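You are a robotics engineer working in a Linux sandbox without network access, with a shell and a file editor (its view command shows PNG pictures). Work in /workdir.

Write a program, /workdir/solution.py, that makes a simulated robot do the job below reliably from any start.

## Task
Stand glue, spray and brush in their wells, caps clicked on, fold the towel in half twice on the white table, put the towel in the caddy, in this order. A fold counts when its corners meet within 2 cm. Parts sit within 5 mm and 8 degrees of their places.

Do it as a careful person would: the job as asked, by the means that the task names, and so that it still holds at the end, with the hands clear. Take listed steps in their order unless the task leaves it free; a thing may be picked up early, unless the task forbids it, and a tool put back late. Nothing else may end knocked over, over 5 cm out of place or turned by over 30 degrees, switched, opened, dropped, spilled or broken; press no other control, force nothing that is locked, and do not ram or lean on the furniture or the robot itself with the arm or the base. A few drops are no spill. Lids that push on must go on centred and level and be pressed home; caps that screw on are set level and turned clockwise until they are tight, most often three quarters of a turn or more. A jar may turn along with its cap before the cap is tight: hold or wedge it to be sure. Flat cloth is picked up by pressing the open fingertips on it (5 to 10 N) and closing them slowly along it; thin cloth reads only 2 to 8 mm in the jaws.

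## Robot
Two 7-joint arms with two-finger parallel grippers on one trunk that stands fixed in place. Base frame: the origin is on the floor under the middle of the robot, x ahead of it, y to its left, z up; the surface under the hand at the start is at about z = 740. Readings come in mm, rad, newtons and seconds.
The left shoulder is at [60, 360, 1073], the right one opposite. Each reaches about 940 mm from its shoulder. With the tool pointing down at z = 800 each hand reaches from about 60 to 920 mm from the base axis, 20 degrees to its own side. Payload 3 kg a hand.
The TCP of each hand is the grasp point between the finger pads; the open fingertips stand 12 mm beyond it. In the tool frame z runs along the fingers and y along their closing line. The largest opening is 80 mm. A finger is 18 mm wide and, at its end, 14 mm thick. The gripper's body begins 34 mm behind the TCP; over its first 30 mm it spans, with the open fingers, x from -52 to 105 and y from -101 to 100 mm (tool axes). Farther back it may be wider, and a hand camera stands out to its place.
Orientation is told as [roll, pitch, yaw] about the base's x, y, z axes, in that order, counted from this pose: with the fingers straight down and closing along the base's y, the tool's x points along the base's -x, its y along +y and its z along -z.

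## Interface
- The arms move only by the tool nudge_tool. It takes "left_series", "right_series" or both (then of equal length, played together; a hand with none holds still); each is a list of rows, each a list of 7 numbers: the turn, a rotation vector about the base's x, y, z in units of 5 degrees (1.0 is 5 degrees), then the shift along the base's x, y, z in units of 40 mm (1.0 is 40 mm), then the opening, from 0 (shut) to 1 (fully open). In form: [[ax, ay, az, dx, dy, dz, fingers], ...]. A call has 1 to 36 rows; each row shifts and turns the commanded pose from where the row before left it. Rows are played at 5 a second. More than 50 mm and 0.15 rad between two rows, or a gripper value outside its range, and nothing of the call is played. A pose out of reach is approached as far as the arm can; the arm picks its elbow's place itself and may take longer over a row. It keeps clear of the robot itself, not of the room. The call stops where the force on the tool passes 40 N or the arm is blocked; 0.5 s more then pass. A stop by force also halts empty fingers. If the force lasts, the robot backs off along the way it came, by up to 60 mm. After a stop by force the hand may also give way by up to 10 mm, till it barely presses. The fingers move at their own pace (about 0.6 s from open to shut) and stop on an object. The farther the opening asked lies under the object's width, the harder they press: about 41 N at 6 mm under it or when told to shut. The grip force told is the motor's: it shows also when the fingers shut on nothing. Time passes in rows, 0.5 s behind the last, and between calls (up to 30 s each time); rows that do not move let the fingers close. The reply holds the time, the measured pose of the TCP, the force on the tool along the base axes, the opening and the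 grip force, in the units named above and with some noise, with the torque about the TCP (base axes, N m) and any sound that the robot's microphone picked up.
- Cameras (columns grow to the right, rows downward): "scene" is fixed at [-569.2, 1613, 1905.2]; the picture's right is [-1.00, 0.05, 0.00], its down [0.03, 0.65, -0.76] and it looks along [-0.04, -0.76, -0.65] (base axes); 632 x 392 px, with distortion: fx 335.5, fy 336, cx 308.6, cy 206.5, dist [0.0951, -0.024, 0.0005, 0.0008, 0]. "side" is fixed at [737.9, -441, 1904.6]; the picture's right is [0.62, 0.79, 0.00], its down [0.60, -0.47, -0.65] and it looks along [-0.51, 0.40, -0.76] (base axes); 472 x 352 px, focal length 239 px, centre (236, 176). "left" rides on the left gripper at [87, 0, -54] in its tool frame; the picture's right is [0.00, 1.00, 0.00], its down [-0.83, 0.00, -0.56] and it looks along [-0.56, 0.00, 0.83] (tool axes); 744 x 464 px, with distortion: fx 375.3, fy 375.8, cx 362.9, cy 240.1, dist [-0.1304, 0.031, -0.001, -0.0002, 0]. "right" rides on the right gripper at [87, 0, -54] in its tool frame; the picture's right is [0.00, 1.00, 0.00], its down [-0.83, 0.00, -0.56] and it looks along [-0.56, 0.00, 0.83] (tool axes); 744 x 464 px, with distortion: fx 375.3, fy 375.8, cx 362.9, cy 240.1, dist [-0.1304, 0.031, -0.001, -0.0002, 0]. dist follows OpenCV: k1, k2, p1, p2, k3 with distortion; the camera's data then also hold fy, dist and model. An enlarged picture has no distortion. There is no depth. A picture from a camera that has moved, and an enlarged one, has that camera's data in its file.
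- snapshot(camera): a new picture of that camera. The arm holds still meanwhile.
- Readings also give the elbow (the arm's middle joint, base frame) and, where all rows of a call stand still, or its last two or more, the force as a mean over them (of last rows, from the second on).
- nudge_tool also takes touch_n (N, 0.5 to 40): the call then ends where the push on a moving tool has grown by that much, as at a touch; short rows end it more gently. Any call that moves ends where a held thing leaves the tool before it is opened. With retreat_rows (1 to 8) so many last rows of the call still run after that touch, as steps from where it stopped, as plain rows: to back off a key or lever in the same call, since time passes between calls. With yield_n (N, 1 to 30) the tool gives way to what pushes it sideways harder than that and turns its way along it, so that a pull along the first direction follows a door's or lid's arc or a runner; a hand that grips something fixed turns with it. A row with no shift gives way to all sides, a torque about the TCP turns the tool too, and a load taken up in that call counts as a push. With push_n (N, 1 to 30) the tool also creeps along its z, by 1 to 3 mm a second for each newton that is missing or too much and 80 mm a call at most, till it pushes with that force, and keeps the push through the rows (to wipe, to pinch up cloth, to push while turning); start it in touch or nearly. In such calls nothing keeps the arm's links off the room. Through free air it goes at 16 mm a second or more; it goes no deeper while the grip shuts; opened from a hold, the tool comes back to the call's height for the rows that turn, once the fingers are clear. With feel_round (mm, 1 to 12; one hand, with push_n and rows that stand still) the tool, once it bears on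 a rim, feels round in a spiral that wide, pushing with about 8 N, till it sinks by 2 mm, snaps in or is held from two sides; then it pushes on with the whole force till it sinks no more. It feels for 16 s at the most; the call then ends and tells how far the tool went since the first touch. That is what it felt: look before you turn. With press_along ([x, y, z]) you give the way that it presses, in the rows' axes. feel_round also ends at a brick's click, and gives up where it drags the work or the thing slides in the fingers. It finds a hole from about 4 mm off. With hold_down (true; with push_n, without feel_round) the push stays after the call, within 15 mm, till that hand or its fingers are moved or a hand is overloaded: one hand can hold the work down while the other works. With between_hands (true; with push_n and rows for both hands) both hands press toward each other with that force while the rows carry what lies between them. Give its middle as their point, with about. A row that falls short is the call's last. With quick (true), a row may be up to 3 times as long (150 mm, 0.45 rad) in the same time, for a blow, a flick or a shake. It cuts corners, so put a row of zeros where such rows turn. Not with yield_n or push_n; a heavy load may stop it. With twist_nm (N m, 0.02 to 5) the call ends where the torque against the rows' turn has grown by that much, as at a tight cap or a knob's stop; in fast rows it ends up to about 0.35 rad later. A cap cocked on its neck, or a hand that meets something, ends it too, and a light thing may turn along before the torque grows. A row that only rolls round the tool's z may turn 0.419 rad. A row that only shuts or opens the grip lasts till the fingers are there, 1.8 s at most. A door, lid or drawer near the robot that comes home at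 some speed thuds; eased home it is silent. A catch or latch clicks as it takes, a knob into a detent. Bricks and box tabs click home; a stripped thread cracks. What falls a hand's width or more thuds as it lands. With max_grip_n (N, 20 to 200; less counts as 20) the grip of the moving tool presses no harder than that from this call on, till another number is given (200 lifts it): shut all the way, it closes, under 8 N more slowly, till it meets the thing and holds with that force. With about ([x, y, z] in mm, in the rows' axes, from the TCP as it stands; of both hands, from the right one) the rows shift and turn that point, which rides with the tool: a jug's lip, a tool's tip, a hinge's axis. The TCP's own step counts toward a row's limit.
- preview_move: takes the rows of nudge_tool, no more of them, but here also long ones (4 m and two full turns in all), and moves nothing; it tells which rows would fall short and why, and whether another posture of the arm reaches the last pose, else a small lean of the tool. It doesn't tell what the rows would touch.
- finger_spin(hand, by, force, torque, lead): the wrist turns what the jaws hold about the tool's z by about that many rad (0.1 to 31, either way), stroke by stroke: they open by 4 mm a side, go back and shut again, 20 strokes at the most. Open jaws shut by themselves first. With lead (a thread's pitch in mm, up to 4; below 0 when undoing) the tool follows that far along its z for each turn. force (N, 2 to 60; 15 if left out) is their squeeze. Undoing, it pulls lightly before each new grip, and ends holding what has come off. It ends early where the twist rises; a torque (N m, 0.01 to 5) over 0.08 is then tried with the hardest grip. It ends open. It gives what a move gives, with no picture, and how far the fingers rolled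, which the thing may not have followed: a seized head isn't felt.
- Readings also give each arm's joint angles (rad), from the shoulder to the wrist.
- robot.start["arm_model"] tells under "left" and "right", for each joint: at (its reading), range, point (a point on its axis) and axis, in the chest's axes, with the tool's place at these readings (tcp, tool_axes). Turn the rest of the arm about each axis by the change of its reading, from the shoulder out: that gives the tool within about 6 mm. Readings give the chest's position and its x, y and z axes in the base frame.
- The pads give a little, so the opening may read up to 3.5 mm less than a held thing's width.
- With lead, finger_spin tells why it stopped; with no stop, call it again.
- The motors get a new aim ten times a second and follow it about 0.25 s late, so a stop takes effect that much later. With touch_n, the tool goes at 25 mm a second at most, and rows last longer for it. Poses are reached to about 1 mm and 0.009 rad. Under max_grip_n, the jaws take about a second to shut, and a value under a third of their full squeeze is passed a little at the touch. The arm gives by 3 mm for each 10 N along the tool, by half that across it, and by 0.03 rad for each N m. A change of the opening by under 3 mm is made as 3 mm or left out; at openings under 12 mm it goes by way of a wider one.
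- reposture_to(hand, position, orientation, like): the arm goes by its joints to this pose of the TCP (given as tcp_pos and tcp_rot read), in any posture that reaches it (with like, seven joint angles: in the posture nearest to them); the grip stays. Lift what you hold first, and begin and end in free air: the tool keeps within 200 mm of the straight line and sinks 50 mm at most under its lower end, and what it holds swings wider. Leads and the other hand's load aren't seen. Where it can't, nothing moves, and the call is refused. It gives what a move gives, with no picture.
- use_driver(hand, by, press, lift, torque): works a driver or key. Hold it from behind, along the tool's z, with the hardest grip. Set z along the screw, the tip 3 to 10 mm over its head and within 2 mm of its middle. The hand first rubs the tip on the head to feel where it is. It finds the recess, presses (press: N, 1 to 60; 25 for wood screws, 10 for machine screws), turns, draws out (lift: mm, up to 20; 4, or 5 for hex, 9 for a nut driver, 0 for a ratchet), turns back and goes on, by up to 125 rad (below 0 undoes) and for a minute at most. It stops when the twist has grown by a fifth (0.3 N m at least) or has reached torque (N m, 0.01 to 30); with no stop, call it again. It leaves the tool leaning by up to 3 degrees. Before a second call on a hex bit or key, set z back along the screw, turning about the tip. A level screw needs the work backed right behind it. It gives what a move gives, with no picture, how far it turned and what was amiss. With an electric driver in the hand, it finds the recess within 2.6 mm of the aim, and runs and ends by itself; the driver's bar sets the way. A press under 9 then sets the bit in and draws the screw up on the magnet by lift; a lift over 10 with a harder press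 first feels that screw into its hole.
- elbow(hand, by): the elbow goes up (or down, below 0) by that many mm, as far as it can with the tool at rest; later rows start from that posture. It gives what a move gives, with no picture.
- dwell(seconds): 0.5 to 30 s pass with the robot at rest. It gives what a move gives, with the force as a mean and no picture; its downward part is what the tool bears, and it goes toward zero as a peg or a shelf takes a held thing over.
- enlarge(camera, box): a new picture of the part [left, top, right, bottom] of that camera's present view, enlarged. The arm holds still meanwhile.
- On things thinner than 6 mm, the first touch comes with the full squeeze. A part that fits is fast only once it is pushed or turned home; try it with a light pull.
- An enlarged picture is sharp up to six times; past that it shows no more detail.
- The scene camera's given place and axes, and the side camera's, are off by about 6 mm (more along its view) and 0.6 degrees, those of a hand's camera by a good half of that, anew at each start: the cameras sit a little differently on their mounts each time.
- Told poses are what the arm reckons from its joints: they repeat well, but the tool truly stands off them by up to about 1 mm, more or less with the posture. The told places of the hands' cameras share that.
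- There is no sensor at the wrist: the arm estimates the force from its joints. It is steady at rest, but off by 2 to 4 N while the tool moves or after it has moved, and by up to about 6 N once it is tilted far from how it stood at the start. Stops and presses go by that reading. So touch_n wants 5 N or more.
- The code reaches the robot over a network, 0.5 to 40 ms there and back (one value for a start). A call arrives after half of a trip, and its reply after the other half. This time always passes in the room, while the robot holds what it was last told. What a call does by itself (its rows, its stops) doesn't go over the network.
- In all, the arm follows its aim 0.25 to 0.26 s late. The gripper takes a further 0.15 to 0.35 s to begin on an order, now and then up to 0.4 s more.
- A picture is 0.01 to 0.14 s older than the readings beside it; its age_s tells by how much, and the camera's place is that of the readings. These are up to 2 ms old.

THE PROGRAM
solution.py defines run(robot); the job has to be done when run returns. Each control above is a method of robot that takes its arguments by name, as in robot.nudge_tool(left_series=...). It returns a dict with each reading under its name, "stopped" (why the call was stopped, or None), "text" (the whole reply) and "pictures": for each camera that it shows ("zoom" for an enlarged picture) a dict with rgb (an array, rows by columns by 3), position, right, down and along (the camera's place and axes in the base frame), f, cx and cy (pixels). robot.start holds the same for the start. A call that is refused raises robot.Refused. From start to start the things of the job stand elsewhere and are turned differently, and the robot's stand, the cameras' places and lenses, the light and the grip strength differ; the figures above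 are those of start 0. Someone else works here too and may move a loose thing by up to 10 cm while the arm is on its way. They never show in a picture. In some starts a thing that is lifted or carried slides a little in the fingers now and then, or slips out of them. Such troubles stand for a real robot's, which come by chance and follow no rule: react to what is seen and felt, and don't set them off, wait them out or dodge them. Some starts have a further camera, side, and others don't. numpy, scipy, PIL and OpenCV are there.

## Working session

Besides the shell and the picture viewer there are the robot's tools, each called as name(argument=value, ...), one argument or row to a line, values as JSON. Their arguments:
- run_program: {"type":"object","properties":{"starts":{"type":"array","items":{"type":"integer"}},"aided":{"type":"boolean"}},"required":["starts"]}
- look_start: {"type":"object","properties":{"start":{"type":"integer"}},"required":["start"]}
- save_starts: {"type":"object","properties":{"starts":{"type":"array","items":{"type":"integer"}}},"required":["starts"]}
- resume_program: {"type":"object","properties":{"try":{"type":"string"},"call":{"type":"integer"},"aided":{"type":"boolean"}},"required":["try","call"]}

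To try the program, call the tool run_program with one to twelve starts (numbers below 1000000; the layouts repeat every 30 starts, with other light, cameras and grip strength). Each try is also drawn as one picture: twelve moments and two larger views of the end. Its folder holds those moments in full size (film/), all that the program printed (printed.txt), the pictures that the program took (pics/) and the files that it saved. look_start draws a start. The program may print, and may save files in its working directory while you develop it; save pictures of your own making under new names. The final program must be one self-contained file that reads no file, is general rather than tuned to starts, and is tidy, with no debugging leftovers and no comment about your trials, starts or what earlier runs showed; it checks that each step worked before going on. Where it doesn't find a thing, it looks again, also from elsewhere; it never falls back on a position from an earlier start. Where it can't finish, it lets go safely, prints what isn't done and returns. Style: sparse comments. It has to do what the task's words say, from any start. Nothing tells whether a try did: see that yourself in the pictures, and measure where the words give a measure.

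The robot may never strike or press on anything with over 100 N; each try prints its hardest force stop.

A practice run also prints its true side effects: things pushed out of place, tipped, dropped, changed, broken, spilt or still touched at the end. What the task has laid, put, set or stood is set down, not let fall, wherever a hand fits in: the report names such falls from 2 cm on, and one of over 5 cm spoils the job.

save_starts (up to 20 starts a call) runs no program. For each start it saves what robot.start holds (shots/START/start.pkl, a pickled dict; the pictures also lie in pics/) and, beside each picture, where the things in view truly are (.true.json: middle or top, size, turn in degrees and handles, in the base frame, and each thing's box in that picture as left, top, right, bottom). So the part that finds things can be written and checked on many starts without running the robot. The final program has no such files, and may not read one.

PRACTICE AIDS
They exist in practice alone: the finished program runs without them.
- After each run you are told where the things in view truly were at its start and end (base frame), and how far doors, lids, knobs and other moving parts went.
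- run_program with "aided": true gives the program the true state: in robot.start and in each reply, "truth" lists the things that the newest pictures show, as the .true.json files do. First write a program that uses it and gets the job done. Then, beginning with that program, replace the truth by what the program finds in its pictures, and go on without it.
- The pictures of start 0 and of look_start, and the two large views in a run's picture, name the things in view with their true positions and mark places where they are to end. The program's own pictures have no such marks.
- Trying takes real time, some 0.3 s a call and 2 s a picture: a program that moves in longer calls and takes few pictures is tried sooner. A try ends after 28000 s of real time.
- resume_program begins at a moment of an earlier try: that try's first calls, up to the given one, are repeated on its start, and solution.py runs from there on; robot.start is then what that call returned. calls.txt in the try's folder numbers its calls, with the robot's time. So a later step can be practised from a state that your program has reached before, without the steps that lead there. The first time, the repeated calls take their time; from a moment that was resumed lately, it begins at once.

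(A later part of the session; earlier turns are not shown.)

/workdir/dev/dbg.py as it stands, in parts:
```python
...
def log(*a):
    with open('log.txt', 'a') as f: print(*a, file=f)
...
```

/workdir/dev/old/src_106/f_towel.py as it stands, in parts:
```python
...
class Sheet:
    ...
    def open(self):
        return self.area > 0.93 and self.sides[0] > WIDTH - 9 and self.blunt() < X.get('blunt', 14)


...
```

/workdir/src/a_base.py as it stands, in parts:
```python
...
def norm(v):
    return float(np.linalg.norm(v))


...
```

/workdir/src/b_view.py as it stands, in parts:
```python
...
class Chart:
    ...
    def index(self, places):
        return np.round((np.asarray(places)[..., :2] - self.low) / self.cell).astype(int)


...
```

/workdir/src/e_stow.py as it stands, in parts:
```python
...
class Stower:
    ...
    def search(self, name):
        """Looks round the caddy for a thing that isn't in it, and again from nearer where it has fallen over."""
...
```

```bash
cd /workdir; cat > dev/t17.py <<'E'
import re, glob, ast, numpy as np, sys
rows=[]
for d in sorted(glob.glob('runs/1[01][0-9]_*')):
    if int(d[5:8])<107: continue
    try: L=open(d+'/log.txt').read().split('\n')
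    except: continue
    own=None
    for i,l in enumerate(L):
        if l.startswith('   own'): own=np.array(ast.literal_eval(l[7:l.index(']]')+2]),float)+0.5*np.sign(np.array(ast.literal_eval(l[7:l.index(']]')+2]),float))
        if l.startswith('ACT fold2') and own is not None:
            seg=L[i:i+70]
            try:
                k=next(j for j,s in enumerate(seg) if s.startswith('TAKE left'))
                pk=next(s for s in seg if s.startswith('REL PACKET'))
                up=next(s for s in seg if s.startswith('TAKE up'))
                tr=next(s for s in seg if s.startswith('TAKE right'))
            except StopIteration: continue
            calls=[s for s in seg[:k] if ' | L ' in s]
            def P(s,h):
                m=re.search(h+r' (\[.*?\]) r(\[.*?\]) F(\[.*?\]) w([\d.]+)',s); return [np.array(ast.literal_eval(x)) for x in m.groups()]
            pre,post=P(calls[-2],'L'),P(calls[-1],'L'); hov=P(calls[0],'L')
            m=own[:,1].mean(); o=sorted(range(4),key=lambda k:(own[k,1]>m,-own[k,2])); c=own[o]
            trd=np.array(ast.literal_eval(tr[11:tr.index(']]')+2]))
            u=(c[2:].mean(0)-c[:2].mean(0)); u[2]=0; u/=np.linalg.norm(u); v=np.array([u[1],-u[0],0])
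            top=(c[0]+c[2])/2; bot=(c[1]+c[3])/2
            n=sum(s.startswith('TAKE left') for s in seg[:seg.index(pk)])
            wu=ast.literal_eval(up[up.index(']]')+3:up.rindex('[')-1])
            rows.append((float(wu[0]),'%s top %5.1f bot %5.1f | inset top %4.1f bot %4.1f | lenT %3.0f lenB %3.0f | z %.1f dF %4.1f Fy %4.1f dy %4.1f r%s | w %4.1f up %4.1f R %.1f n%d | %s | %s'%(d[5:], (pre[0]-top)@u,(pre[0]-bot)@u,(pre[0]-top)@v,(pre[0]-bot)@v,np.linalg.norm(c[0]-c[2]),np.linalg.norm(c[1]-c[3]),pre[0][2],pre[2][2]-hov[2][2],pre[2][1]-hov[2][1],(post[0]-pre[0])[1],pre[1].tolist(),post[3],wu[0],wu[1],n,pk[18:27],seg[k][10:seg[k].index(']]')+2].replace(' ',''))))
for w,r in sorted(rows): print(r)
E
python3 dev/t17.py
```

```text
113_start49 top -11.2 bot   1.5 | inset top 29.2 bot 38.2 | lenT 299 lenB 318 | z 757.1 dF 11.4 Fy  0.4 dy -0.4 r[0, -19, 1] | w  2.2 up  2.2 R 4.2 n2 | 71 / 75 [ | [[5,21,24],[5,21,1],[-11,46,1],[-1,25,1]]
115_start54 top   1.6 bot  -3.9 | inset top 34.5 bot 41.0 | lenT 308 lenB 317 | z 756.3 dF 11.1 Fy  3.3 dy -0.2 r[0, -19, 0] | w  7.4 up  2.2 R 3.7 n2 | 45 / 50 [ | [[10,19,22],[6,19,1],[2,26,12],[0,27,1]]
115_start58 top  -2.0 bot   2.0 | inset top 35.5 bot 35.5 | lenT 314 lenB 314 | z 756.8 dF 12.1 Fy  1.9 dy  0.0 r[0, -19, 1] | w  2.3 up  2.3 R 4.2 n2 | 26 / 26 [ | [[3,19,3],[4,19,1],[3,24,6],[3,22,5]]
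115_start55 top  -1.5 bot  -2.0 | inset top 38.2 bot 38.2 | lenT 314 lenB 319 | z 756.2 dF 11.4 Fy  2.0 dy -1.2 r[0, -19, -1] | w  2.1 up  2.4 R 4.2 n2 | 47 / 47 [ | [[8,15,3],[9,13,1],[3,26,11],[3,25,1]]
115_start54 top  -3.1 bot   0.7 | inset top 33.5 bot 39.6 | lenT 310 lenB 317 | z 756.5 dF 11.7 Fy  3.4 dy -0.7 r[0, -19, 0] | w  2.5 up  2.5 R 6.2 n2 | 110 / 110 | [[5,20,20],[6,19,3],[4,24,6],[4,25,1]]
115_start65 top   3.9 bot  -2.1 | inset top 31.7 bot 36.2 | lenT 312 lenB 316 | z 756.4 dF 11.5 Fy  0.4 dy -0.7 r[0, -19, 0] | w  2.5 up  2.5 R 3.9 n3 | 49 / 51 [ | [[6,18,6],[5,16,6],[3,23,21],[3,23,7]]
115_start58 top  -0.5 bot  -1.0 | inset top 34.3 bot 36.3 | lenT 315 lenB 318 | z 756.5 dF 10.7 Fy  3.9 dy -1.0 r[0, -19, 0] | w  2.7 up  2.7 R 4.2 n1 | 25 / 25 [ | [[6,16,5],[8,12,1],[4,26,14],[6,22,1]]
115_start54 top   0.0 bot  -3.0 | inset top 37.5 bot 35.5 | lenT 317 lenB 301 | z 756.5 dF 11.2 Fy  3.3 dy -1.1 r[0, -19, 0] | w  7.1 up  2.8 R 3.7 n1 | 28 / 29 [ | [[4,19,5],[4,20,5],[4,24,2],[4,22,1]]
115_start54 top   4.6 bot  -3.4 | inset top 37.6 bot 40.1 | lenT 310 lenB 316 | z 756.5 dF 10.4 Fy  2.0 dy -1.0 r[0, -19, 0] | w  5.9 up  2.8 R 4.0 n1 | 18 / 18 [ | [[11,16,8],[12,15,1],[2,28,14],[1,28,3]]
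115_start54 top  -0.7 bot   2.3 | inset top 38.9 bot 39.4 | lenT 314 lenB 312 | z 756.7 dF 10.2 Fy  2.3 dy -1.1 r[0, -19, 0] | w  6.5 up  2.8 R 2.5 n1 | 32 / 32 [ | [[7,20,3],[7,20,1],[5,25,2],[6,23,1]]
113_start46 top   4.9 bot  -2.5 | inset top 30.0 bot 36.6 | lenT 297 lenB 321 | z 757.1 dF 10.3 Fy  2.6 dy -0.8 r[0, -19, 2] | w  2.9 up  2.9 R 3.8 n4 | 14 / 14 [ | [[7,15,5],[7,15,6],[3,27,19],[2,27,5]]
113_start49 top  -2.3 bot  -0.8 | inset top 35.6 bot 37.1 | lenT 319 lenB 316 | z 757.1 dF 11.2 Fy  1.4 dy -0.6 r[0, -19, 1] | w  2.9 up  2.9 R 4.2 n4 | 47 / 49 [ | [[6,18,6],[7,17,4],[1,26,2],[2,25,1]]
115_start56 top   0.6 bot  -1.9 | inset top 34.9 bot 39.4 | lenT 308 lenB 319 | z 756.5 dF 11.1 Fy  0.5 dy -0.6 r[0, -19, 1] | w  3.0 up  3.0 R 4.1 n1 | 21 / 23 [ | [[6,17,14],[6,17,1],[3,25,9],[3,25,1]]
115_start64 top   5.0 bot  -4.0 | inset top 36.9 bot 39.9 | lenT 306 lenB 318 | z 756.2 dF 11.2 Fy  1.5 dy -0.5 r[0, -19, 1] | w  8.5 up  3.0 R 4.0 n1 | 104 / 104 | [[10,17,3],[10,17,1],[5,25,10],[4,25,1]]
113_start45 top  -6.1 bot  -1.1 | inset top 37.2 bot 38.2 | lenT 319 lenB 301 | z 756.2 dF 12.4 Fy  1.6 dy -0.3 r[0, -19, -1] | w  3.6 up  3.1 R 4.1 n2 | 10 / 15 [ | [[7,14,10],[8,14,1],[2,30,3],[2,30,3]]
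113_start51 top  -0.6 bot  -5.1 | inset top 34.4 bot 35.9 | lenT 312 lenB 313 | z 756.1 dF 11.2 Fy  1.9 dy -1.2 r[0, -19, -1] | w  3.1 up  3.1 R 5.0 n2 | 18 / 19 [ | [[7,13,3],[7,13,3],[2,28,4],[1,27,1]]
113_start51 top  -2.8 bot  -1.3 | inset top 34.3 bot 34.8 | lenT 313 lenB 318 | z 756.3 dF 10.7 Fy  2.6 dy -0.7 r[0, -19, 0] | w  3.3 up  3.1 R 3.8 n3 | 44 / 44 [ | [[-6,28,4],[2,16,1],[2,26,6],[1,26,4]]
113_start49 top  -2.8 bot   2.1 | inset top 34.3 bot 37.3 | lenT 315 lenB 317 | z 757.2 dF 12.7 Fy  3.9 dy -0.5 r[0, -19, 1] | w  3.2 up  3.2 R 3.8 n3 | 14 / 17 [ | [[5,21,5],[5,21,4],[0,25,9],[1,23,1]]
115_start62 top  -4.9 bot  -0.4 | inset top 36.8 bot 39.4 | lenT 311 lenB 316 | z 756.4 dF 11.6 Fy  1.2 dy  0.1 r[0, -19, 0] | w  3.2 up  3.2 R 4.0 n1 | 28 / 28 [ | [[5,19,14],[6,19,1],[5,24,6],[4,24,5]]
115_start56 top  -5.6 bot  -1.2 | inset top 32.1 bot 38.7 | lenT 305 lenB 312 | z 756.8 dF 10.5 Fy  2.0 dy -1.1 r[0, -19, 1] | w  3.3 up  3.3 R 4.1 n1 | 19 / 25 [ | [[8,18,13],[9,17,1],[-2,35,12],[3,26,1]]
115_start54 top  -1.0 bot   2.4 | inset top 34.8 bot 38.8 | lenT 315 lenB 314 | z 756.5 dF 10.6 Fy  1.8 dy -1.1 r[0, -19, 0] | w  5.3 up  3.4 R 4.0 n1 | 22 / 25 [ | [[8,18,16],[8,18,4],[3,24,7],[4,23,1]]
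115_start65 top   2.8 bot  -2.7 | inset top 35.3 bot 37.8 | lenT 313 lenB 318 | z 757.3 dF 10.8 Fy  1.4 dy -0.5 r[0, -19, 1] | w  3.6 up  3.4 R 3.9 n1 | 28 / 28 [ | [[7,16,3],[9,15,1],[2,28,11],[6,26,1]]
113_start42 top  -3.1 bot  -4.1 | inset top 37.5 bot 39.0 | lenT 317 lenB 317 | z 756.8 dF 11.1 Fy  2.7 dy -0.9 r[0, -19, 1] | w  3.5 up  3.5 R 4.0 n1 | 15 / 15 [ | [[7,13,6],[6,14,1],[3,29,4],[2,28,3]]
113_start44 top   3.3 bot  -1.7 | inset top 38.4 bot 39.9 | lenT 314 lenB 316 | z 756.4 dF 11.1 Fy  3.3 dy -0.4 r[0, -19, 1] | w  3.4 up  3.7 R 3.7 n1 | 8 / 11 [[ | [[9,17,7],[10,16,1],[7,24,3],[7,23,1]]
115_start57 top  -0.5 bot  -2.0 | inset top 37.2 bot 38.2 | lenT 313 lenB 318 | z 756.4 dF 11.8 Fy  3.0 dy -1.0 r[0, -19, 0] | w  3.7 up  3.7 R 3.7 n1 | 9 / 9 [[- | [[7,15,3],[8,14,1],[2,27,5],[3,27,1]]
113_start50 top  -2.8 bot   2.1 | inset top 35.6 bot 39.3 | lenT 314 lenB 318 | z 756.2 dF 11.3 Fy  3.8 dy -1.4 r[0, -19, 2] | w  3.8 up  3.8 R 4.2 n1 | 10 / 12 [ | [[9,14,6],[10,14,1],[2,25,2],[2,25,1]]
113_start52 top  -0.9 bot   2.1 | inset top 32.6 bot 38.1 | lenT 310 lenB 314 | z 756.7 dF 11.9 Fy  4.0 dy -1.1 r[0, -19, 1] | w  4.2 up  3.9 R 4.4 n1 | 10 / 23 [ | [[9,21,16],[10,19,6],[2,21,12],[1,22,5]]
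113_start53 top  -3.0 bot   0.9 | inset top 34.7 bot 38.7 | lenT 314 lenB 318 | z 756.3 dF 12.2 Fy  2.0 dy -0.8 r[0, -19, 1] | w  4.2 up  3.9 R 5.9 n1 | 6 / 7 [[- | [[5,18,4],[5,18,1],[1,24,8],[2,24,5]]
115_start65 top   6.5 bot  -2.0 | inset top 31.8 bot 37.8 | lenT 310 lenB 316 | z 756.1 dF 12.3 Fy  2.3 dy  0.3 r[0, -18, 0] | w  8.1 up  3.9 R 3.9 n1 | 32 / 32 [ | [[7,17,6],[7,16,5],[6,33,25],[7,25,11]]
115_start59 top  -1.4 bot  -2.9 | inset top 36.4 bot 37.4 | lenT 315 lenB 318 | z 756.1 dF 11.5 Fy  4.2 dy -1.5 r[0, -19, 0] | w  4.0 up  4.0 R 4.0 n1 | 8 / 9 [[- | [[9,13,5],[9,13,1],[2,29,8],[2,28,1]]
113_start52 top   2.5 bot   0.0 | inset top 37.1 bot 37.5 | lenT 315 lenB 316 | z 756.9 dF 10.6 Fy -0.1 dy -0.7 r[0, -19, 1] | w  3.9 up  4.2 R 4.2 n1 | 29 / 29 [ | [[12,18,5],[10,17,3],[-5,36,2],[-1,28,1]]
115_start58 top  -0.5 bot   0.5 | inset top 33.9 bot 34.4 | lenT 308 lenB 320 | z 756.8 dF 10.7 Fy  1.0 dy -0.7 r[0, -19, 1] | w  4.2 up  4.2 R 4.2 n1 | 12 / 12 [ | [[8,15,4],[8,16,1],[3,24,3],[2,25,4]]
115_start60 top   2.2 bot   0.2 | inset top 36.6 bot 38.6 | lenT 314 lenB 318 | z 756.6 dF 11.5 Fy  2.0 dy -1.2 r[0, -19, 1] | w  4.3 up  4.2 R 4.3 n1 | 9 / 9 [[- | [[7,17,3],[8,17,1],[0,26,3],[1,26,1]]
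115_start61 top  -5.8 bot  -2.8 | inset top 36.7 bot 38.2 | lenT 316 lenB 316 | z 756.6 dF 11.2 Fy  2.1 dy -1.1 r[0, -19, 0] | w  4.2 up  4.2 R 4.2 n1 | 8 / 11 [[ | [[7,15,7],[7,14,1],[2,28,4],[3,27,3]]
115_start63 top   0.0 bot   1.5 | inset top 37.3 bot 40.3 | lenT 315 lenB 314 | z 756.3 dF 10.2 Fy  2.6 dy -1.2 r[0, -19, 0] | w  4.4 up  4.4 R 4.0 n1 | 8 / 9 [[4 | [[9,15,3],[9,14,1],[5,24,12],[5,24,1]]
115_start61 top  -3.6 bot  -3.6 | inset top 36.0 bot 37.0 | lenT 317 lenB 319 | z 756.5 dF 11.9 Fy  1.3 dy -0.2 r[0, -18, 1] | w  5.2 up  4.9 R 3.8 n1 | 22 / 23 [ | [[7,14,3],[7,14,1],[-1,31,3],[0,31,1]]
115_start64 top  -4.7 bot   0.7 | inset top 34.0 bot 40.6 | lenT 302 lenB 317 | z 756.4 dF 10.2 Fy  0.2 dy -0.6 r[0, -19, 1] | w  5.0 up  5.0 R 3.8 n1 | 20 / 24 [ | [[6,19,14],[7,19,1],[6,25,6],[7,24,1]]
```

```bash
cd /workdir; grep -n -A8 "def variant" dev/*.py dev/old/* 2>/dev/null | head -20; for d in $(ls -d runs/* | sort -t/ -k2 -n); do if grep -q -E "^(VAR|V )" $d/log.txt 2>/dev/null; then echo "== $d"; grep -E "^(VAR|V |TAKE|REL (PACKET|hang|laid)|NIP)" $d/log.txt | cut -c1-170 | head -12; fi; done | tail -190
```

```text
dev/hf.py:11:def variant(options):
dev/hf.py-12-    k = int(open('/workdir/dev/counter').read()); open('/workdir/dev/counter', 'w').write(str(k + 1)); log('VAR', k, options[k % len(options)]); return options[k % len(options)]
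dev/hf.py-13-def rel(g, note):
dev/hf.py-14-    c = tc(g); m = np.median(c, axis=0); log('REL', note, spread(c), [I(q - at(m, 740)) for q in c], [g.width(h) for h in HANDS])
dev/hf.py-15-def rel(g, note):
dev/hf.py-16-    c = tc(g)
dev/hf.py-17-    if c is None: return
dev/hf.py-18-    m = np.median(c, axis=0); log('REL', note, spread(c), [I(q - at(m, 740)) for q in c], [g.width(h) for h in HANDS])
dev/hf.py-19-def pairlog(g, c0, across):
== runs/057_start9
VAR 1 {'inset': 14, 'jaw': 44, 'force': 8, 't': (-10, -18), 'w': 4.0}
NIP {'l': 4.8, 'r': 8.1} [(4.6, 3.2), (6.2, 12.0)]
REL hang spread 19 / 20 [[1, -10, 45], [3, 0, 38], [-1, 0, 39], [-8, 8, 51]] [4.4, 5.8]
NIP {'l': 4.8, 'r': 8.1} [(4.4, 3.0), (5.8, 10.6)]
REL laid 1 0 spread 39 / 39 [[-2, 0, 4], [-2, 0, 2], [2, 0, 1], [34, -14, 1]] [4.4, 5.3]
REL laid -1 0 spread 21 / 23 [[-14, 4, 1], [0, 0, 1], [7, 0, 1], [0, -10, 12]] [4.8, 5.5]
REL laid 1 25 spread 52 / 52 [[0, 2, 5], [-4, 0, 2], [0, 0, 1], [44, -19, 1]] [4.1, 5.3]
REL laid -1 25 spread 26 / 26 [[-16, 9, 1], [4, -1, 1], [8, 1, 2], [-4, -6, 14]] [4.1, 5.1]
== runs/061_start9
VAR 0 {'jaw': 80}
NIP {'l': 5.1, 'r': 5.6} [(4.1, 36.0), (3.5, 36.1)]
REL hang spread 13 / 16 [[1, -3, 65], [9, 3, 57], [-1, -3, 63], [-2, 9, 67]] [4.1, 3.5]
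REL laid -1 45 spread 14 / 15 [[-8, 0, 1], [5, -6, 4], [-1, 6, 1], [1, 0, 4]] [4.1, 3.7]
REL laid 1 45 spread 13 / 13 [[-2, 0, 7], [-4, -2, 4], [2, 0, 4], [8, 2, 3]] [3.9, 3.7]
REL laid -1 30 spread 15 / 15 [[-12, 2, 1], [-2, -1, 1], [3, 1, 2], [2, -1, 4]] [3.9, 3.7]
REL laid -1 0 spread 22 / 22 [[-16, 3, 1], [-3, -1, 1], [3, 1, 2], [5, -2, 3]] [3.9, 3.7]
REL laid 1 0 spread 22 / 22 [[-4, 0, 5], [-6, -2, 1], [4, 0, 3], [15, 6, 3]] [3.9, 3.7]
== runs/062_start9
VAR 1 {'jaw': 60}
NIP {'l': 3.7, 'r': 4.3} [(4.1, 36.4), (3.0, 9.2)]
REL hang spread 22 / 26 [[2, -11, 60], [6, -1, 55], [-2, 1, 38], [-4, 10, 46]] [4.1, 3.0]
REL laid -1 45 spread 35 / 35 [[-20, 0, 1], [-7, -6, 1], [15, 0, 1], [7, 2, 1]] [3.9, 3.2]
REL laid 1 45 spread 23 / 23 [[8, -1, 7], [0, -7, 6], [-14, 1, 6], [0, 6, 7]] [3.7, 3.2]
REL laid -1 30 spread 45 / 45 [[-25, 4, 1], [-7, -3, 1], [19, -3, 1], [7, 3, 1]] [3.7, 3.2]
REL laid -1 0 spread 47 / 47 [[-25, 3, 1], [-7, -4, 1], [22, -3, 1], [7, 7, 1]] [3.7, 3.2]
REL laid 1 0 spread 29 / 29 [[2, 1, 7], [-2, -1, 7], [-22, -9, 8], [4, 4, 6]] [3.7, 3.0]
== runs/066_start7
VAR 0 {'il': 26, 'ir': 14, 'F': 8}
TAKE shut R(out,in) L(out,in) [[1, 33, 2], [6, 22, 1], [2, 36, 1], [4, 27, 1]] [3.9, 3.9] [7, 7]
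TAKE hard R(out,in) L(out,in) [[1, 33, 2], [6, 21, 1], [2, 36, 1], [4, 27, 1]] [3.9, 3.9] [3, 2]
TAKE hang R(out,in) L(out,in) [[2, 144, 52], [18, 148, 38], [2, 150, 54], [15, 164, 35]] [3.9, 3.9] [-1, -1]
REL hang spread 25 / 36 [[-12, 14, 60], [0, -9, 38], [0, -8, 34], [6, 8, 52]] [3.9, 3.7]
REL laid spread 29 / 29 [[6, 11, 1], [-8, -11, 2], [-6, -7, 1], [14, 7, 1]] [4.4, 3.9]
REL PACKET spread 29 / 29 [[6, 11, 1], [-8, -11, 2], [-6, -7, 1], [14, 7, 1]] [30.4, 29.9]
== runs/067_start12
VAR 1 {'il': 26, 'ir': 14, 'F': 8}
TAKE shut R(out,in) L(out,in) [[5, 32, 2], [5, 27, 6], [3, 36, 2], [0, 34, 1]] [4.2, 4.5] [7, 9]
TAKE hard R(out,in) L(out,in) [[5, 31, 2], [5, 27, 5], [2, 35, 2], [0, 34, 1]] [4.2, 4.5] [3, 2]
TAKE hang R(out,in) L(out,in) [[5, 149, 56], [28, 151, 28], [4, 151, 62], [7, 165, 55]] [3.8, 4.5] [0, -4]
REL hang spread 34 / 50 [[1, 8, 68], [-1, 0, 59], [-7, 0, 54], [5, -26, 31]] [3.8, 4.2]
REL laid spread 50 / 50 [[2, 7, 5], [4, 1, 5], [-2, -1, 7], [-30, -31, 1]] [4.5, 4.5]
REL PACKET spread 49 / 49 [[2, 7, 5], [6, 1, 5], [-2, -1, 7], [-30, -30, 1]] [30.4, 30.4]
== runs/068_start7
VAR 2 {'il': 26, 'ir': 14, 'F': 14}
TAKE shut R(out,in) L(out,in) [[-1, 34, 3], [-1, 31, 1], [0, 41, 2], [-1, 38, 1]] [3.9, 4.6] [14, 13]
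TAKE hard R(out,in) L(out,in) [[-1, 34, 3], [-2, 31, 1], [0, 41, 2], [-1, 38, 1]] [3.7, 4.4] [9, 7]
TAKE hang R(out,in) L(out,in) [[-15, 140, 65], [3, 146, 49], [0, 150, 56], [7, 168, 41]] [3.5, 3.9] [0, -1]
REL hang spread 27 / 31 [[-4, 16, 69], [0, -1, 54], [0, -2, 46], [18, 1, 53]] [3.5, 3.9]
REL laid spread 24 / 24 [[6, 14, 1], [-6, -4, 3], [-11, -2, 1], [6, 2, 1]] [3.9, 3.9]
REL PACKET spread 24 / 24 [[7, 14, 1], [-7, -4, 3], [-11, -2, 1], [7, 2, 1]] [29.7, 29.9]
== runs/069_start12
VAR 3 {'il': 26, 'ir': 14, 'F': 14}
TAKE shut R(out,in) L(out,in) [[4, 35, 3], [3, 31, 5], [1, 37, 2], [-1, 36, 1]] [4.2, 5.4] [13, 11]
TAKE hard R(out,in) L(out,in) [[4, 35, 3], [3, 31, 5], [2, 36, 2], [-1, 35, 1]] [3.8, 5.4] [9, 5]
TAKE hang R(out,in) L(out,in) [[-3, 160, 59], [16, 164, 32], [5, 154, 56], [5, 161, 48]] [3.5, 5.1] [2, -3]
REL hang spread 25 / 38 [[1, 10, 67], [-1, 0, 59], [-6, 0, 54], [8, -14, 39]] [3.5, 4.5]
REL laid spread 36 / 36 [[4, 10, 4], [5, 0, 7], [-4, 0, 9], [-23, -14, 1]] [3.8, 4.8]
REL PACKET spread 35 / 36 [[3, 10, 3], [5, 0, 6], [-3, 0, 7], [-24, -14, 1]] [29.4, 29.8]
== runs/071_start7
VAR 0 {'j1': 18, 'j2': 58}
TAKE first R(out,in) L(out,in) [[-1, 10, 3], [-1, 7, 1], [-3, 14, 1], [-2, 10, 1]] [18.2, 18.2] [7, 10]
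TAKE open R(out,in) L(out,in) [[2, 1, 3], [2, -3, 1], [2, 4, 2], [2, -1, 1]] [58.0, 58.2] [2, 0]
TAKE shut R(out,in) L(out,in) [[-1, 29, 3], [-1, 24, 1], [1, 25, 2], [0, 22, 1]] [3.0, 3.0] [7, 12]
TAKE hang R(out,in) L(out,in) [[-8, 167, 54], [58, 142, 5], [7, 140, 43], [54, 171, 1]] [3.0, 3.0] [0, -2]
REL hang spread 80 / 94 [[-40, 13, 52], [36, -13, 3], [24, -13, 1], [-24, 31, 43]] [3.0, 3.0]
REL laid spread 82 / 98 [[-39, 18, 55], [35, -18, 1], [23, -20, 1], [-23, 36, 46]] [3.0, 3.0]
REL PACKET spread 116 / 116 [[-46, 3, 2], [45, -22, 1], [18, -3, 1], [-18, 75, 1]] [29.9, 29.9]
== runs/072_start12
VAR 1 {'j1': 18, 'j2': 58}
TAKE first R(out,in) L(out,in) [[3, 13, 3], [1, 12, 4], [-2, 17, 1], [-4, 15, 1]] [17.9, 17.6] [10, 8]
TAKE open R(out,in) L(out,in) [[-4, 0, 3], [-6, -1, 4], [6, 1, 1], [4, 0, 1]] [57.9, 57.6] [0, -3]
TAKE shut R(out,in) L(out,in) [[4, 17, 4], [1, 16, 5], [10, 22, 2], [8, 21, 1]] [4.5, 3.8] [10, 9]
TAKE hang R(out,in) L(out,in) [[6, 132, 45], [-3, 151, 44], [19, 154, 46], [14, 160, 39]] [4.5, 3.5] [-2, -1]
REL hang spread 26 / 27 [[-12, 11, 49], [7, -7, 44], [2, -6, 37], [-2, 6, 44]] [4.2, 3.5]
REL laid spread 18 / 18 [[-1, 10, 3], [9, -5, 1], [1, -5, 1], [-2, 5, 4]] [4.2, 3.8]
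REL PACKET spread 18 / 18 [[-1, 9, 4], [10, -5, 1], [1, -6, 1], [-1, 5, 4]] [30.1, 29.4]
== runs/073_start7
VAR 2 {'j1': 0, 'j2': 46}
TAKE first R(out,in) L(out,in) [[-7, 19, 3], [-7, 16, 1], [-6, 24, 3], [-9, 25, 1]] [4.4, 2.8] [11, 8]
TAKE open R(out,in) L(out,in) [[-4, 1, 3], [-5, -1, 1], [1, 4, 2], [-3, 4, 1]] [46.2, 45.8] [0, -2]
TAKE shut R(out,in) L(out,in) [[-2, 17, 3], [-3, 14, 1], [0, 24, 3], [-4, 25, 1]] [7.6, 3.2] [8, 11]
TAKE hang R(out,in) L(out,in) [[-3, 147, 42], [-1, 147, 42], [-6, 141, 46], [-5, 163, 37]] [3.5, 3.2] [0, -2]
REL hang spread 39 / 39 [[-4, -12, 42], [5, -2, 42], [4, 2, 38], [-4, 28, 47]] [3.5, 3.2]
REL laid spread 20 / 22 [[-2, -8, 42], [12, -2, 41], [2, 2, 40], [-8, 2, 50]] [3.5, 3.2]
REL PACKET spread 57 / 57 [[-2, -40, 1], [2, -6, 1], [2, 6, 3], [-6, 18, 2]] [30.4, 30.1]
== runs/074_start12
VAR 3 {'j1': 0, 'j2': 46}
TAKE first R(out,in) L(out,in) [[3, 21, 4], [1, 19, 5], [-4, 22, 2], [-6, 21, 1]] [3.8, 3.5] [9, 12]
TAKE open R(out,in) L(out,in) [[2, 2, 3], [-1, 0, 4], [2, 0, 1], [-1, -1, 1]] [45.8, 46.1] [-1, -2]
TAKE shut R(out,in) L(out,in) [[2, 22, 4], [0, 19, 6], [-2, 21, 2], [-5, 20, 1]] [4.5, 3.5] [11, 11]
TAKE hang R(out,in) L(out,in) [[0, 146, 44], [-3, 159, 39], [1, 150, 48], [1, 154, 36]] [4.5, 3.5] [-2, -2]
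REL hang spread 9 / 15 [[-4, 5, 49], [2, 0, 43], [0, 0, 35], [0, -3, 37]] [3.8, 3.2]
REL laid spread 12 / 14 [[0, 4, 12], [6, 0, 7], [0, 0, 8], [-4, -7, 5]] [4.5, 3.2]
REL PACKET spread 12 / 13 [[0, 2, 13], [7, 0, 8], [0, 0, 9], [-3, -6, 5]] [30.4, 30.4]
== runs/075_start12
VAR 0 {'at': 'crease2'}
REL hang spread 26 / 32 [[-8, 9, 60], [16, -4, 42], [2, 4, 39], [-2, -5, 41]] [2.9, 80.0]
REL laid spread 29 / 29 [[15, 8, 2], [3, -5, 1], [-3, 5, 1], [-3, -15, 6]] [2.9, 80.0]
== runs/076_start12
VAR 1 {'at': 'stack'}
REL hang spread 93 / 271 [[6, 2, 264], [-22, 86, 8], [2, -2, 239], [-2, -4, 253]] [3.2, 80.0]
REL laid spread 94 / 138 [[13, 0, 102], [-61, -58, 1], [-5, 0, 83], [5, 5, 93]] [2.9, 80.0]
== runs/077_start12
VAR 2 {'at': 'centre'}
REL hang spread 75 / 75 [[-72, 4, 66], [3, 4, 59], [1, -4, 50], [-1, -12, 55]] [3.8, 80.0]
REL laid spread 70 / 70 [[-12, 0, 4], [56, 12, 1], [8, -2, 4], [-8, 0, 4]] [3.5, 80.0]
== runs/078_start12
VAR 3 {'at': 'crease1'}
REL hang spread 95 / 99 [[-8, -34, 35], [14, 34, 10], [8, 37, 11], [-8, -57, 37]] [1.9, 80.0]
REL laid spread 35 / 36 [[-11, -4, 19], [-2, 8, 5], [2, 4, 6], [3, -26, 10]] [1.9, 80.0]
== runs/079_start12
VAR 0 {'slide': 0, 'jaw': 52, 'inset': 15, 'dip': 0, 'z': 795}
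== runs/080_start12
VAR 1 {'slide': 1, 'jaw': 44, 'inset': 12, 'dip': 6, 'z': 795}
== runs/081_start12
VAR 0 {'jaw': 52, 'inset': 24, 'z': 800}
== runs/082_start12
VAR 1 {'jaw': 52, 'inset': 24, 'z': 800}
== runs/083_start12
VAR 2 {'jaw': 52, 'inset': 24, 'z': 800}
== runs/091_start22
VAR 0 edge
NIP {'l': 6.8, 'r': 7.4} [(2.3, 32.7), (3.0, 5.1)]
== runs/092_start22
VAR 1 drag
NIP {'l': 5.1, 'r': 6.3} [(2.3, 31.6), (3.0, 5.1)]
== runs/094_start22
VAR 0 {'mode': 'seq', 'lift': 8}
== runs/095_start22
VAR 0 {'mode': 'seq', 'lift': 8}
TAKE right [[15, 2, 8], [15, 3, 1], [18, 3, 3], [18, 3, 1]] [44.1, 3.4] [-2, 0]
TAKE shut [[1, 16, 8], [1, 17, 1], [1, 21, 3], [0, 22, 1]] [6.8, 3.4] [2, 0]
REL hang spread 30 / 38 [[-7, -25, 43], [9, 0, 20], [5, 0, 18], [-5, 2, 47]] [2.7, 3.4]
REL laid spread 91 / 91 [[26, 36, 6], [-26, -34, 3], [-28, -34, 1], [30, 34, 3]] [2.3, 3.8]
REL PACKET spread 89 / 89 [[26, 34, 6], [-26, -34, 3], [-28, -34, 1], [30, 34, 3]] [30.4, 29.6]
== runs/096_start22
VAR 1 {'mode': 'both'}
TAKE shut [[2, 18, 8], [6, 10, 1], [2, 18, 2], [6, 12, 1]] [2.3, 3.8] [3, 7]
REL hang spread 47 / 60 [[-26, -8, 39], [20, 1, 1], [14, 1, 1], [-14, -1, 38]] [2.3, 3.4]
REL laid spread 95 / 95 [[24, 42, 6], [-22, -39, 3], [-23, -40, 1], [22, 39, 6]] [2.3, 3.8]
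REL PACKET spread 94 / 94 [[24, 42, 6], [-22, -38, 3], [-24, -40, 1], [22, 38, 6]] [30.4, 29.6]
== runs/097_start22
VAR 0 {'G': 20}
TAKE right [[14, 2, 9], [13, 2, 1], [17, 4, 3], [17, 4, 1]] [44.1, 4.6] [-2, 0]
TAKE left [[-1, 16, 8], [-2, 17, 1], [-3, 25, 3], [-4, 26, 1]] [4.9, 4.6] [10, 0]
TAKE z762 g18 [[-2, 17, 9], [-1, 17, 1], [-2, 25, 3], [-4, 26, 1]] [3.4, 4.6] [0, -1]
TAKE z800 g18 [[-5, 34, 9], [-5, 34, 1], [-4, 41, 3], [-5, 42, 1]] [3.0, 4.6] [-1, -1]
TAKE z860 g19 [[-6, 91, 5], [-6, 92, 1], [-2, 96, 3], [-4, 97, 1]] [3.0, 4.6] [-1, 0]
REL hang spread 28 / 28 [[-2, -20, 48], [0, 0, 38], [2, 0, 30], [0, 8, 47]] [3.0, 4.6]
REL laid spread 14 / 16 [[4, 4, 11], [-4, 0, 5], [-10, 0, 3], [4, -1, 1]] [2.7, 4.6]
REL PACKET spread 14 / 14 [[2, 2, 11], [-2, 0, 5], [-7, 0, 3], [7, 0, 1]] [29.6, 30.4]
== runs/098_start22
VAR 1 {'jl': 80, 'jr': 80, 'il': 22}
TAKE right [[28, 4, 8], [28, 4, 1], [32, 6, 3], [33, 6, 1]] [79.8, 7.2] [-2, -1]
TAKE left [[0, 32, 8], [0, 35, 1], [5, 36, 3], [5, 34, 1]] [4.9, 7.2] [8, 0]
TAKE z762 g7 [[-3, 37, 9], [-3, 39, 1], [8, 29, 3], [9, 28, 1]] [4.6, 7.2] [-1, -1]
TAKE z800 g6 [[-6, 54, 8], [-6, 56, 1], [12, 41, 3], [14, 38, 1]] [4.6, 7.2] [-1, -1]
TAKE z860 g6 [[-1, 133, 2], [-3, 138, 1], [11, 98, 3], [13, 96, 1]] [4.6, 7.2] [-1, -1]
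REL hang spread 18 / 33 [[-4, -14, 60], [-2, 1, 53], [5, -1, 31], [2, 3, 52]] [4.6, 7.2]
REL laid spread 30 / 32 [[6, 3, 16], [0, 6, 1], [-20, -11, 3], [0, -3, 1]] [4.9, 6.8]
REL PACKET spread 29 / 32 [[8, 3, 16], [0, 6, 1], [-18, -10, 3], [0, -3, 1]] [29.6, 29.6]
== runs/099_start22
VAR 2 {'G': 20, 'to': 5}
TAKE right [[14, 2, 8], [14, 3, 1], [16, 4, 3], [16, 3, 1]] [44.1, 4.6] [-2, -1]
TAKE left [[-2, 17, 8], [-3, 18, 1], [-3, 24, 3], [-4, 25, 1]] [6.5, 4.6] [9, -1]
TAKE z762 g5 [[-2, 17, 9], [-3, 18, 1], [-2, 23, 3], [-4, 24, 1]] [4.2, 4.6] [0, -1]
TAKE z800 g0 [[-3, 32, 9], [-3, 32, 1], [2, 35, 3], [0, 36, 1]] [4.9, 4.6] [-1, -1]
TAKE z860 g0 [[-1, 87, 6], [-1, 89, 1], [5, 85, 3], [4, 86, 1]] [4.9, 4.6] [-1, -2]
REL hang spread 31 / 34 [[-4, -26, 43], [3, -2, 29], [1, 2, 24], [-1, 5, 41]] [4.9, 4.6]
REL laid spread 126 / 126 [[-38, 40, 7], [-52, 21, 1], [38, -32, 1], [66, -21, 1]] [4.9, 4.6]
REL PACKET spread 127 / 127 [[-40, 42, 6], [-52, 22, 1], [40, -32, 1], [66, -22, 1]] [30.0, 30.4]
== runs/100_start22
VAR 0 {'G': 20, 'jl': 80, 'il': 20, 'lift': 14}
TAKE right [[16, 3, 9], [15, 3, 1], [18, 4, 3], [18, 4, 1]] [79.8, 4.6] [0, 0]
TAKE left [[-6, 31, 9], [-7, 32, 1], [-8, 39, 3], [-9, 38, 1]] [14.1, 4.6] [9, 1]
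TAKE z762 g17 [[-9, 33, 10], [-10, 34, 1], [-6, 31, 3], [-7, 30, 1]] [9.1, 4.6] [0, 1]
TAKE z860 g17 [[-17, 115, 3], [-18, 116, 1], [-7, 101, 3], [-8, 99, 1]] [8.4, 4.6] [-3, 0]
REL hang spread 33 / 38 [[-4, -24, 60], [-3, -4, 51], [3, 4, 36], [8, 6, 58]] [8.4, 4.6]
REL laid spread 22 / 24 [[4, 4, 13], [-4, 3, 1], [-16, -6, 3], [6, -3, 2]] [6.1, 4.2]
REL PACKET spread 23 / 25 [[4, 3, 14], [-4, 4, 1], [-16, -6, 3], [6, -3, 2]] [30.0, 30.4]
== runs/101_start22
VAR 1 {'G': 20, 'jl': 62, 'il': 20, 'lift': 14}
TAKE right [[15, 2, 9], [14, 2, 1], [17, 4, 3], [17, 4, 1]] [61.9, 4.2] [-2, 0]
TAKE left [[-2, 20, 8], [-2, 20, 1], [-3, 32, 3], [-4, 30, 1]] [12.5, 4.2] [10, 0]
TAKE z762 g17 [[-1, 17, 8], [-1, 17, 1], [-3, 27, 3], [-2, 26, 1]] [12.5, 4.2] [-1, 0]
TAKE z860 g17 [[4, 86, 8], [4, 86, 1], [-4, 103, 1], [-4, 102, 1]] [12.5, 4.2] [-2, 1]
REL hang spread 49 / 69 [[-18, -14, 37], [25, 6, 3], [18, 5, 1], [-23, -5, 52]] [12.5, 4.2]
REL laid spread 103 / 103 [[26, 42, 4], [-26, -36, 3], [-27, -38, 1], [44, 36, 1]] [3.0, 4.6]
REL PACKET spread 103 / 103 [[28, 41, 4], [-28, -35, 3], [-28, -36, 1], [46, 35, 1]] [30.0, 30.4]
```

```bash
cd /workdir; for n in 52 53 54 55 56 57 58; do echo "--- e$n"; cat dev/e$n.py | cut -c1-220; done; ls dev/old; nproc; free -g
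```

```text
--- e52
def take(g, c0, note):
    c = tc(g); m = c0[:, 1].mean(); o = sorted(range(4), key=lambda k: (c0[k, 1] > m, -c0[k, 2]))
    log('TAKE', note, [I([c[k, 0] - c0[k, 0], (c[k, 1] - c0[k, 1]) * np.sign(m - c0[k, 1]), c[k, 2] - 740]) for k in o], [g.width(h) for h in HANDS], [round(g.force(h)[2]) for h in HANDS])
def zj(g, note, h='left'):
    z = g.call('enlarge', camera=h, box=[303, 290, 423, 440])['pictures']['zoom']['rgb']; cv2.imwrite('pic_%03d_%s.png' % (_N[0], note), np.clip(255 * (z[..., ::-1] / 200.) ** 0.6, 0, 255).astype(np.uint8))
def trial(f, v, name):
    g = f.rig; c0 = tc(g); f.place = c0.mean(0) + (78, 0, 0); log('TRIAL', name)
    s = f.look(420); middle, across, span = f.midline(s, s.lengthwise(), (v['il'], v['ir']))
    poses = abreast(at(middle, PRESS + 3), across, span, v['t'])
    f.go(f.approach(poses) + [{h: (p + 14 * UP, None, v['j' + h[0]]) for h, (p, _) in poses.items()} | {"speed": 100}])
    lag = {h: np.clip(g.aim[h][0] - g.pos(h), -2, 2) for h in poses}; free = {h: g.force(h)[2] for h in poses}; down = {}
    for h in HANDS[::-1]:
        g.play([{h: (poses[h][0] + lag[h] + UP,)}], speed=30); f.settle([h], free, v['F'] if h == 'left' else 11); down[h] = (g.aim[h][0],)
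        g.play([{h: (None, None, v['to'] * (h == 'left'))}], max_grip_n=v['G'])
        if h == 'right': g.shift(h, v['lift'] * UP, speed=40)
    if v.get('re'):
        g.grip('left', v['re']); f.settle(['left'], free, 15); g.grip('left', 0)
    take(g, c0, 'shut')
    g.play([abreast(at(middle, 778), across, span, v['t'])], speed=80); g.wait(1); take(g, c0, 'up g%d' % g.read['left_grip_force']); zj(g, name)
    g.play([down], speed=40); g.play([{h: (None, None, 70) for h in HANDS}]); g.play([{h: (at(g.aim[h][0], 800),) for h in HANDS}])
def main(robot):
    g, b = resumed(robot); f = Folder(b); base = dict(il=16, ir=12, F=11, jl=44, jr=44, lift=8, G=20, to=0, t=(-17, -17))
    for v in (dict(t=(-4, -22)), {}, dict(il=28, t=(-20, -20)), dict(jl=50), dict(F=20), dict(re=16), dict(il=9), {}):
        trial(f, base | v, ''.join('%s%s' % kv for kv in v.items()).replace(' ', '') or 'base')
--- e53
def main(robot):
    g, b = resumed(robot); f = Folder(b); c0 = tc(g); f.place = c0.mean(0); X['film'] = 1
    b.loose = {}; b.done = set(ORDER)
    s = f.look(420)
    if s.area > .8:
        if not f.first_fold(s): return
        s = f.look(420); log('STRIP at call', _N[0])
    if not f.second_fold(s): return
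    log('PACKET at call', _N[0])
    Carrier(f).run()
--- e54
def tent_fold(self, sheet, wide=80, narrow=40, rise=9, insets=(24, 16), lean=(-17, -17)):
    rig = self.rig
    middle, across, span = self.midline(sheet, sheet.lengthwise(), insets)
    poses = abreast(at(middle, PRESS + 3), across, span, lean)
    mark('fold2', [p for p, _ in poses.values()]); c = tc(rig)
    marks = self.hover(poses, wide)
    for h in HANDS: self.bear(h, *marks[h], 9)
    rig.play([{h: (None, None, narrow) for h in HANDS} | {"rows": 6, "slow": True}, {h: () for h in HANDS} | {"rows": 2}])
    take(rig, c, 'tent')
    rig.play([abreast(at(middle, PRESS + 3 + rise), across, span, lean)], speed=40)
    take(rig, c, 'risen'); rig.call('snapshot', camera='left')
    rig.play([{h: (None, None, 0) for h in HANDS}], max_grip_n=20)
    take(rig, c, 'shut'); rig.call('snapshot', camera='left')
    rig.play([abreast(at(middle, 790), across, span, lean)], speed=60)
    take(rig, c, 'up')
    kept = self.fold(middle, across, span, lean)
    rel(rig, 'PACKET')
    return kept
def run(robot):
    g, b = resumed(robot); f = Folder(b); f.place = at(np.mean(tc(g), 0), 0) + (80, 0, 0)
    sheet = f.look(420)
    tent_fold(f, sheet)
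    f.look(420)
    print(''.join(l for l in open('log.txt') if l.startswith(('TAKE', 'REL', 'SHEET'))))
--- e55
def run(robot):
    g, b = resumed(robot); f = Folder(b); c = tc(g); C = at(c.mean(0), 0); f.make_way('left')
    for yaw, tilt, z, ins in ((-45, -17, 768, 0), (-45, -28, 790, 15), (-45, 0, 800, 0), (0, -25, 785, 10), (-90, -25, 785, 10), (-45, -35, 800, -40)):
        g.travel('left', at(C + ins * toward(yaw), z), tool(yaw, tilt), FULL, height=830); g.look('left')
    print(c)
--- e56
def run(robot):
    g, b = resumed(robot); f = Folder(b); f.place = at(np.mean(tc(g), 0), 0) + (80, 0, 0); rig = g; h = 'right'
    sheet = f.look(420)
    middle, across, span = f.midline(sheet, sheet.lengthwise(), (0, 0))
    one = lambda p, across=across: {h: abreast(p, across, 0, (0, 0))[h]}
    c = tc(rig)
    f.bear(h, *f.hover(one(at(middle, PRESS + 1)), 44)[h], 12)
    rig.grip(h, 0, max_grip_n=20); take(rig, c, 'shut')
    rig.play([one(at(middle, 775))], speed=60); take(rig, c, 'up')
    rig.play([one(at(middle, 830))], speed=60); take(rig, c, 'up2')
    rig.play([one(at(middle, 930))], speed=100); rel(rig, 'hang')
    rig.play([one(vec(480, -100, 930), a) for a in np.linspace(across, 90, 4)], speed=130, spin=0.11); rel(rig, 'hang')
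    rig.travel('left', vec(480, 130, 880), tool(-90, -25), FULL); rig.look('left'); f.stand_by('left')
    rig.play([{h: leg[h]} for leg in f.lay(0, (0, 0), -100)], speed=130, spin=0.11); rel(rig, 'laid')
    f.let_go([h], 30, (10, 0, 0)); rel(rig, 'PACKET'); f.place = vec(480, -100, 0)
    f.look(420)
    print(''.join(l for l in open('log.txt') if l.startswith(('TAKE', 'REL', 'SHEET'))))
--- e57
def pulled_fold(self, sheet, lift=60, insets=(42, 12), jaw=50, z=758, lean=(-19, -19)):
    rig = self.rig
    middle, across, span = self.midline(sheet, sheet.lengthwise(), insets)
    poses = abreast(at(middle, PRESS + 3), across, span, lean)
    mark('fold2', [p for p, _ in poses.values()]); c = tc(rig)
    marks = self.hover(poses, 44)
    rig.play([{'left': (rig.aim['left'][0] + 20 * UP, None, jaw)}])
    self.bear("right", *marks["right"], 11)
    rig.grip("right", 0, max_grip_n=20)
    p = rig.aim['right'][0]; u = toward(across); reach = span + insets[0]
    rig.play([{'right': (p + k * UP + u * (reach - math.sqrt(reach ** 2 - k * k)),)} for k in np.linspace(0, lift, 4)[1:]], speed=50)
    take(rig, c, 'cone'); rig.call('snapshot', camera='left')
    rig.move('left', at(marks['left'][0], z), speed=40)
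    take(rig, c, 'down'); rig.call('snapshot', camera='left')
    rig.grip('left', 0, max_grip_n=20)
    take(rig, c, 'shut'); rig.call('snapshot', camera='left')
    rig.play([abreast(at(middle, 754 + lift), across, span, lean)], speed=60)
    take(rig, c, 'up'); rig.call('snapshot', camera='left')
    kept = self.fold(middle, across, span, lean)
    rel(rig, 'PACKET')
    return kept
def run(robot):
    g, b = resumed(robot); f = Folder(b); f.place = at(np.mean(tc(g), 0), 0) + (80, 0, 0)
    sheet = f.look(420)
    pulled_fold(f, sheet)
    f.look(420)
    print(''.join(l for l in open('log.txt') if l.startswith(('TAKE', 'REL', 'SHEET'))))
--- e58

def run(robot):
    g = Rig(robot)
    g.travel('left', vec(430, 280, 1000), tool(-90), FULL)
    for h, p, axes, like in (('right', vec(485, 0, 1000), tool(90, 22), [2.8, -0.836, -1.627, 1.689, -0.942, 1.829, -0.246]),
                             ('right', vec(640, -387, 890), tool(90, -16), [2.009, -1.026, -2.103, 2.012, -0.864, 0.778, -1.194]),
                             ('left', vec(620, 0, 890), tool(-90), [2.8, -1.6, -1.648, 1.487, -1.71, 1.478, -0.367])):
        g.travel(h, p, axes, FULL)
        try: g.call('reposture_to', hand=h, position=g.read[h + '_tcp_pos'], orientation=g.read[h + '_tcp_rot'], like=like)
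        except robot.Refused as e: log('REFUSED', e)
        g.sync(h); log(g.joints(h), g.read['text'][-300:]); g.straighten(h); log(g.joints(h), g.read[h + '_elbow'])
    for h in HANDS: g.park(h)
a_base.py
b_view.py
c_things.py
d_stow.py
d_stow_v1.py
f_towel_v1.py
f_towel_v2.py
g_fold_v1.py
src_106
src_111
src_113
2
               total        used        free      shared  buff/cache   available
Mem:               3           0           3           0           0           3
Swap:              0           0           0
```

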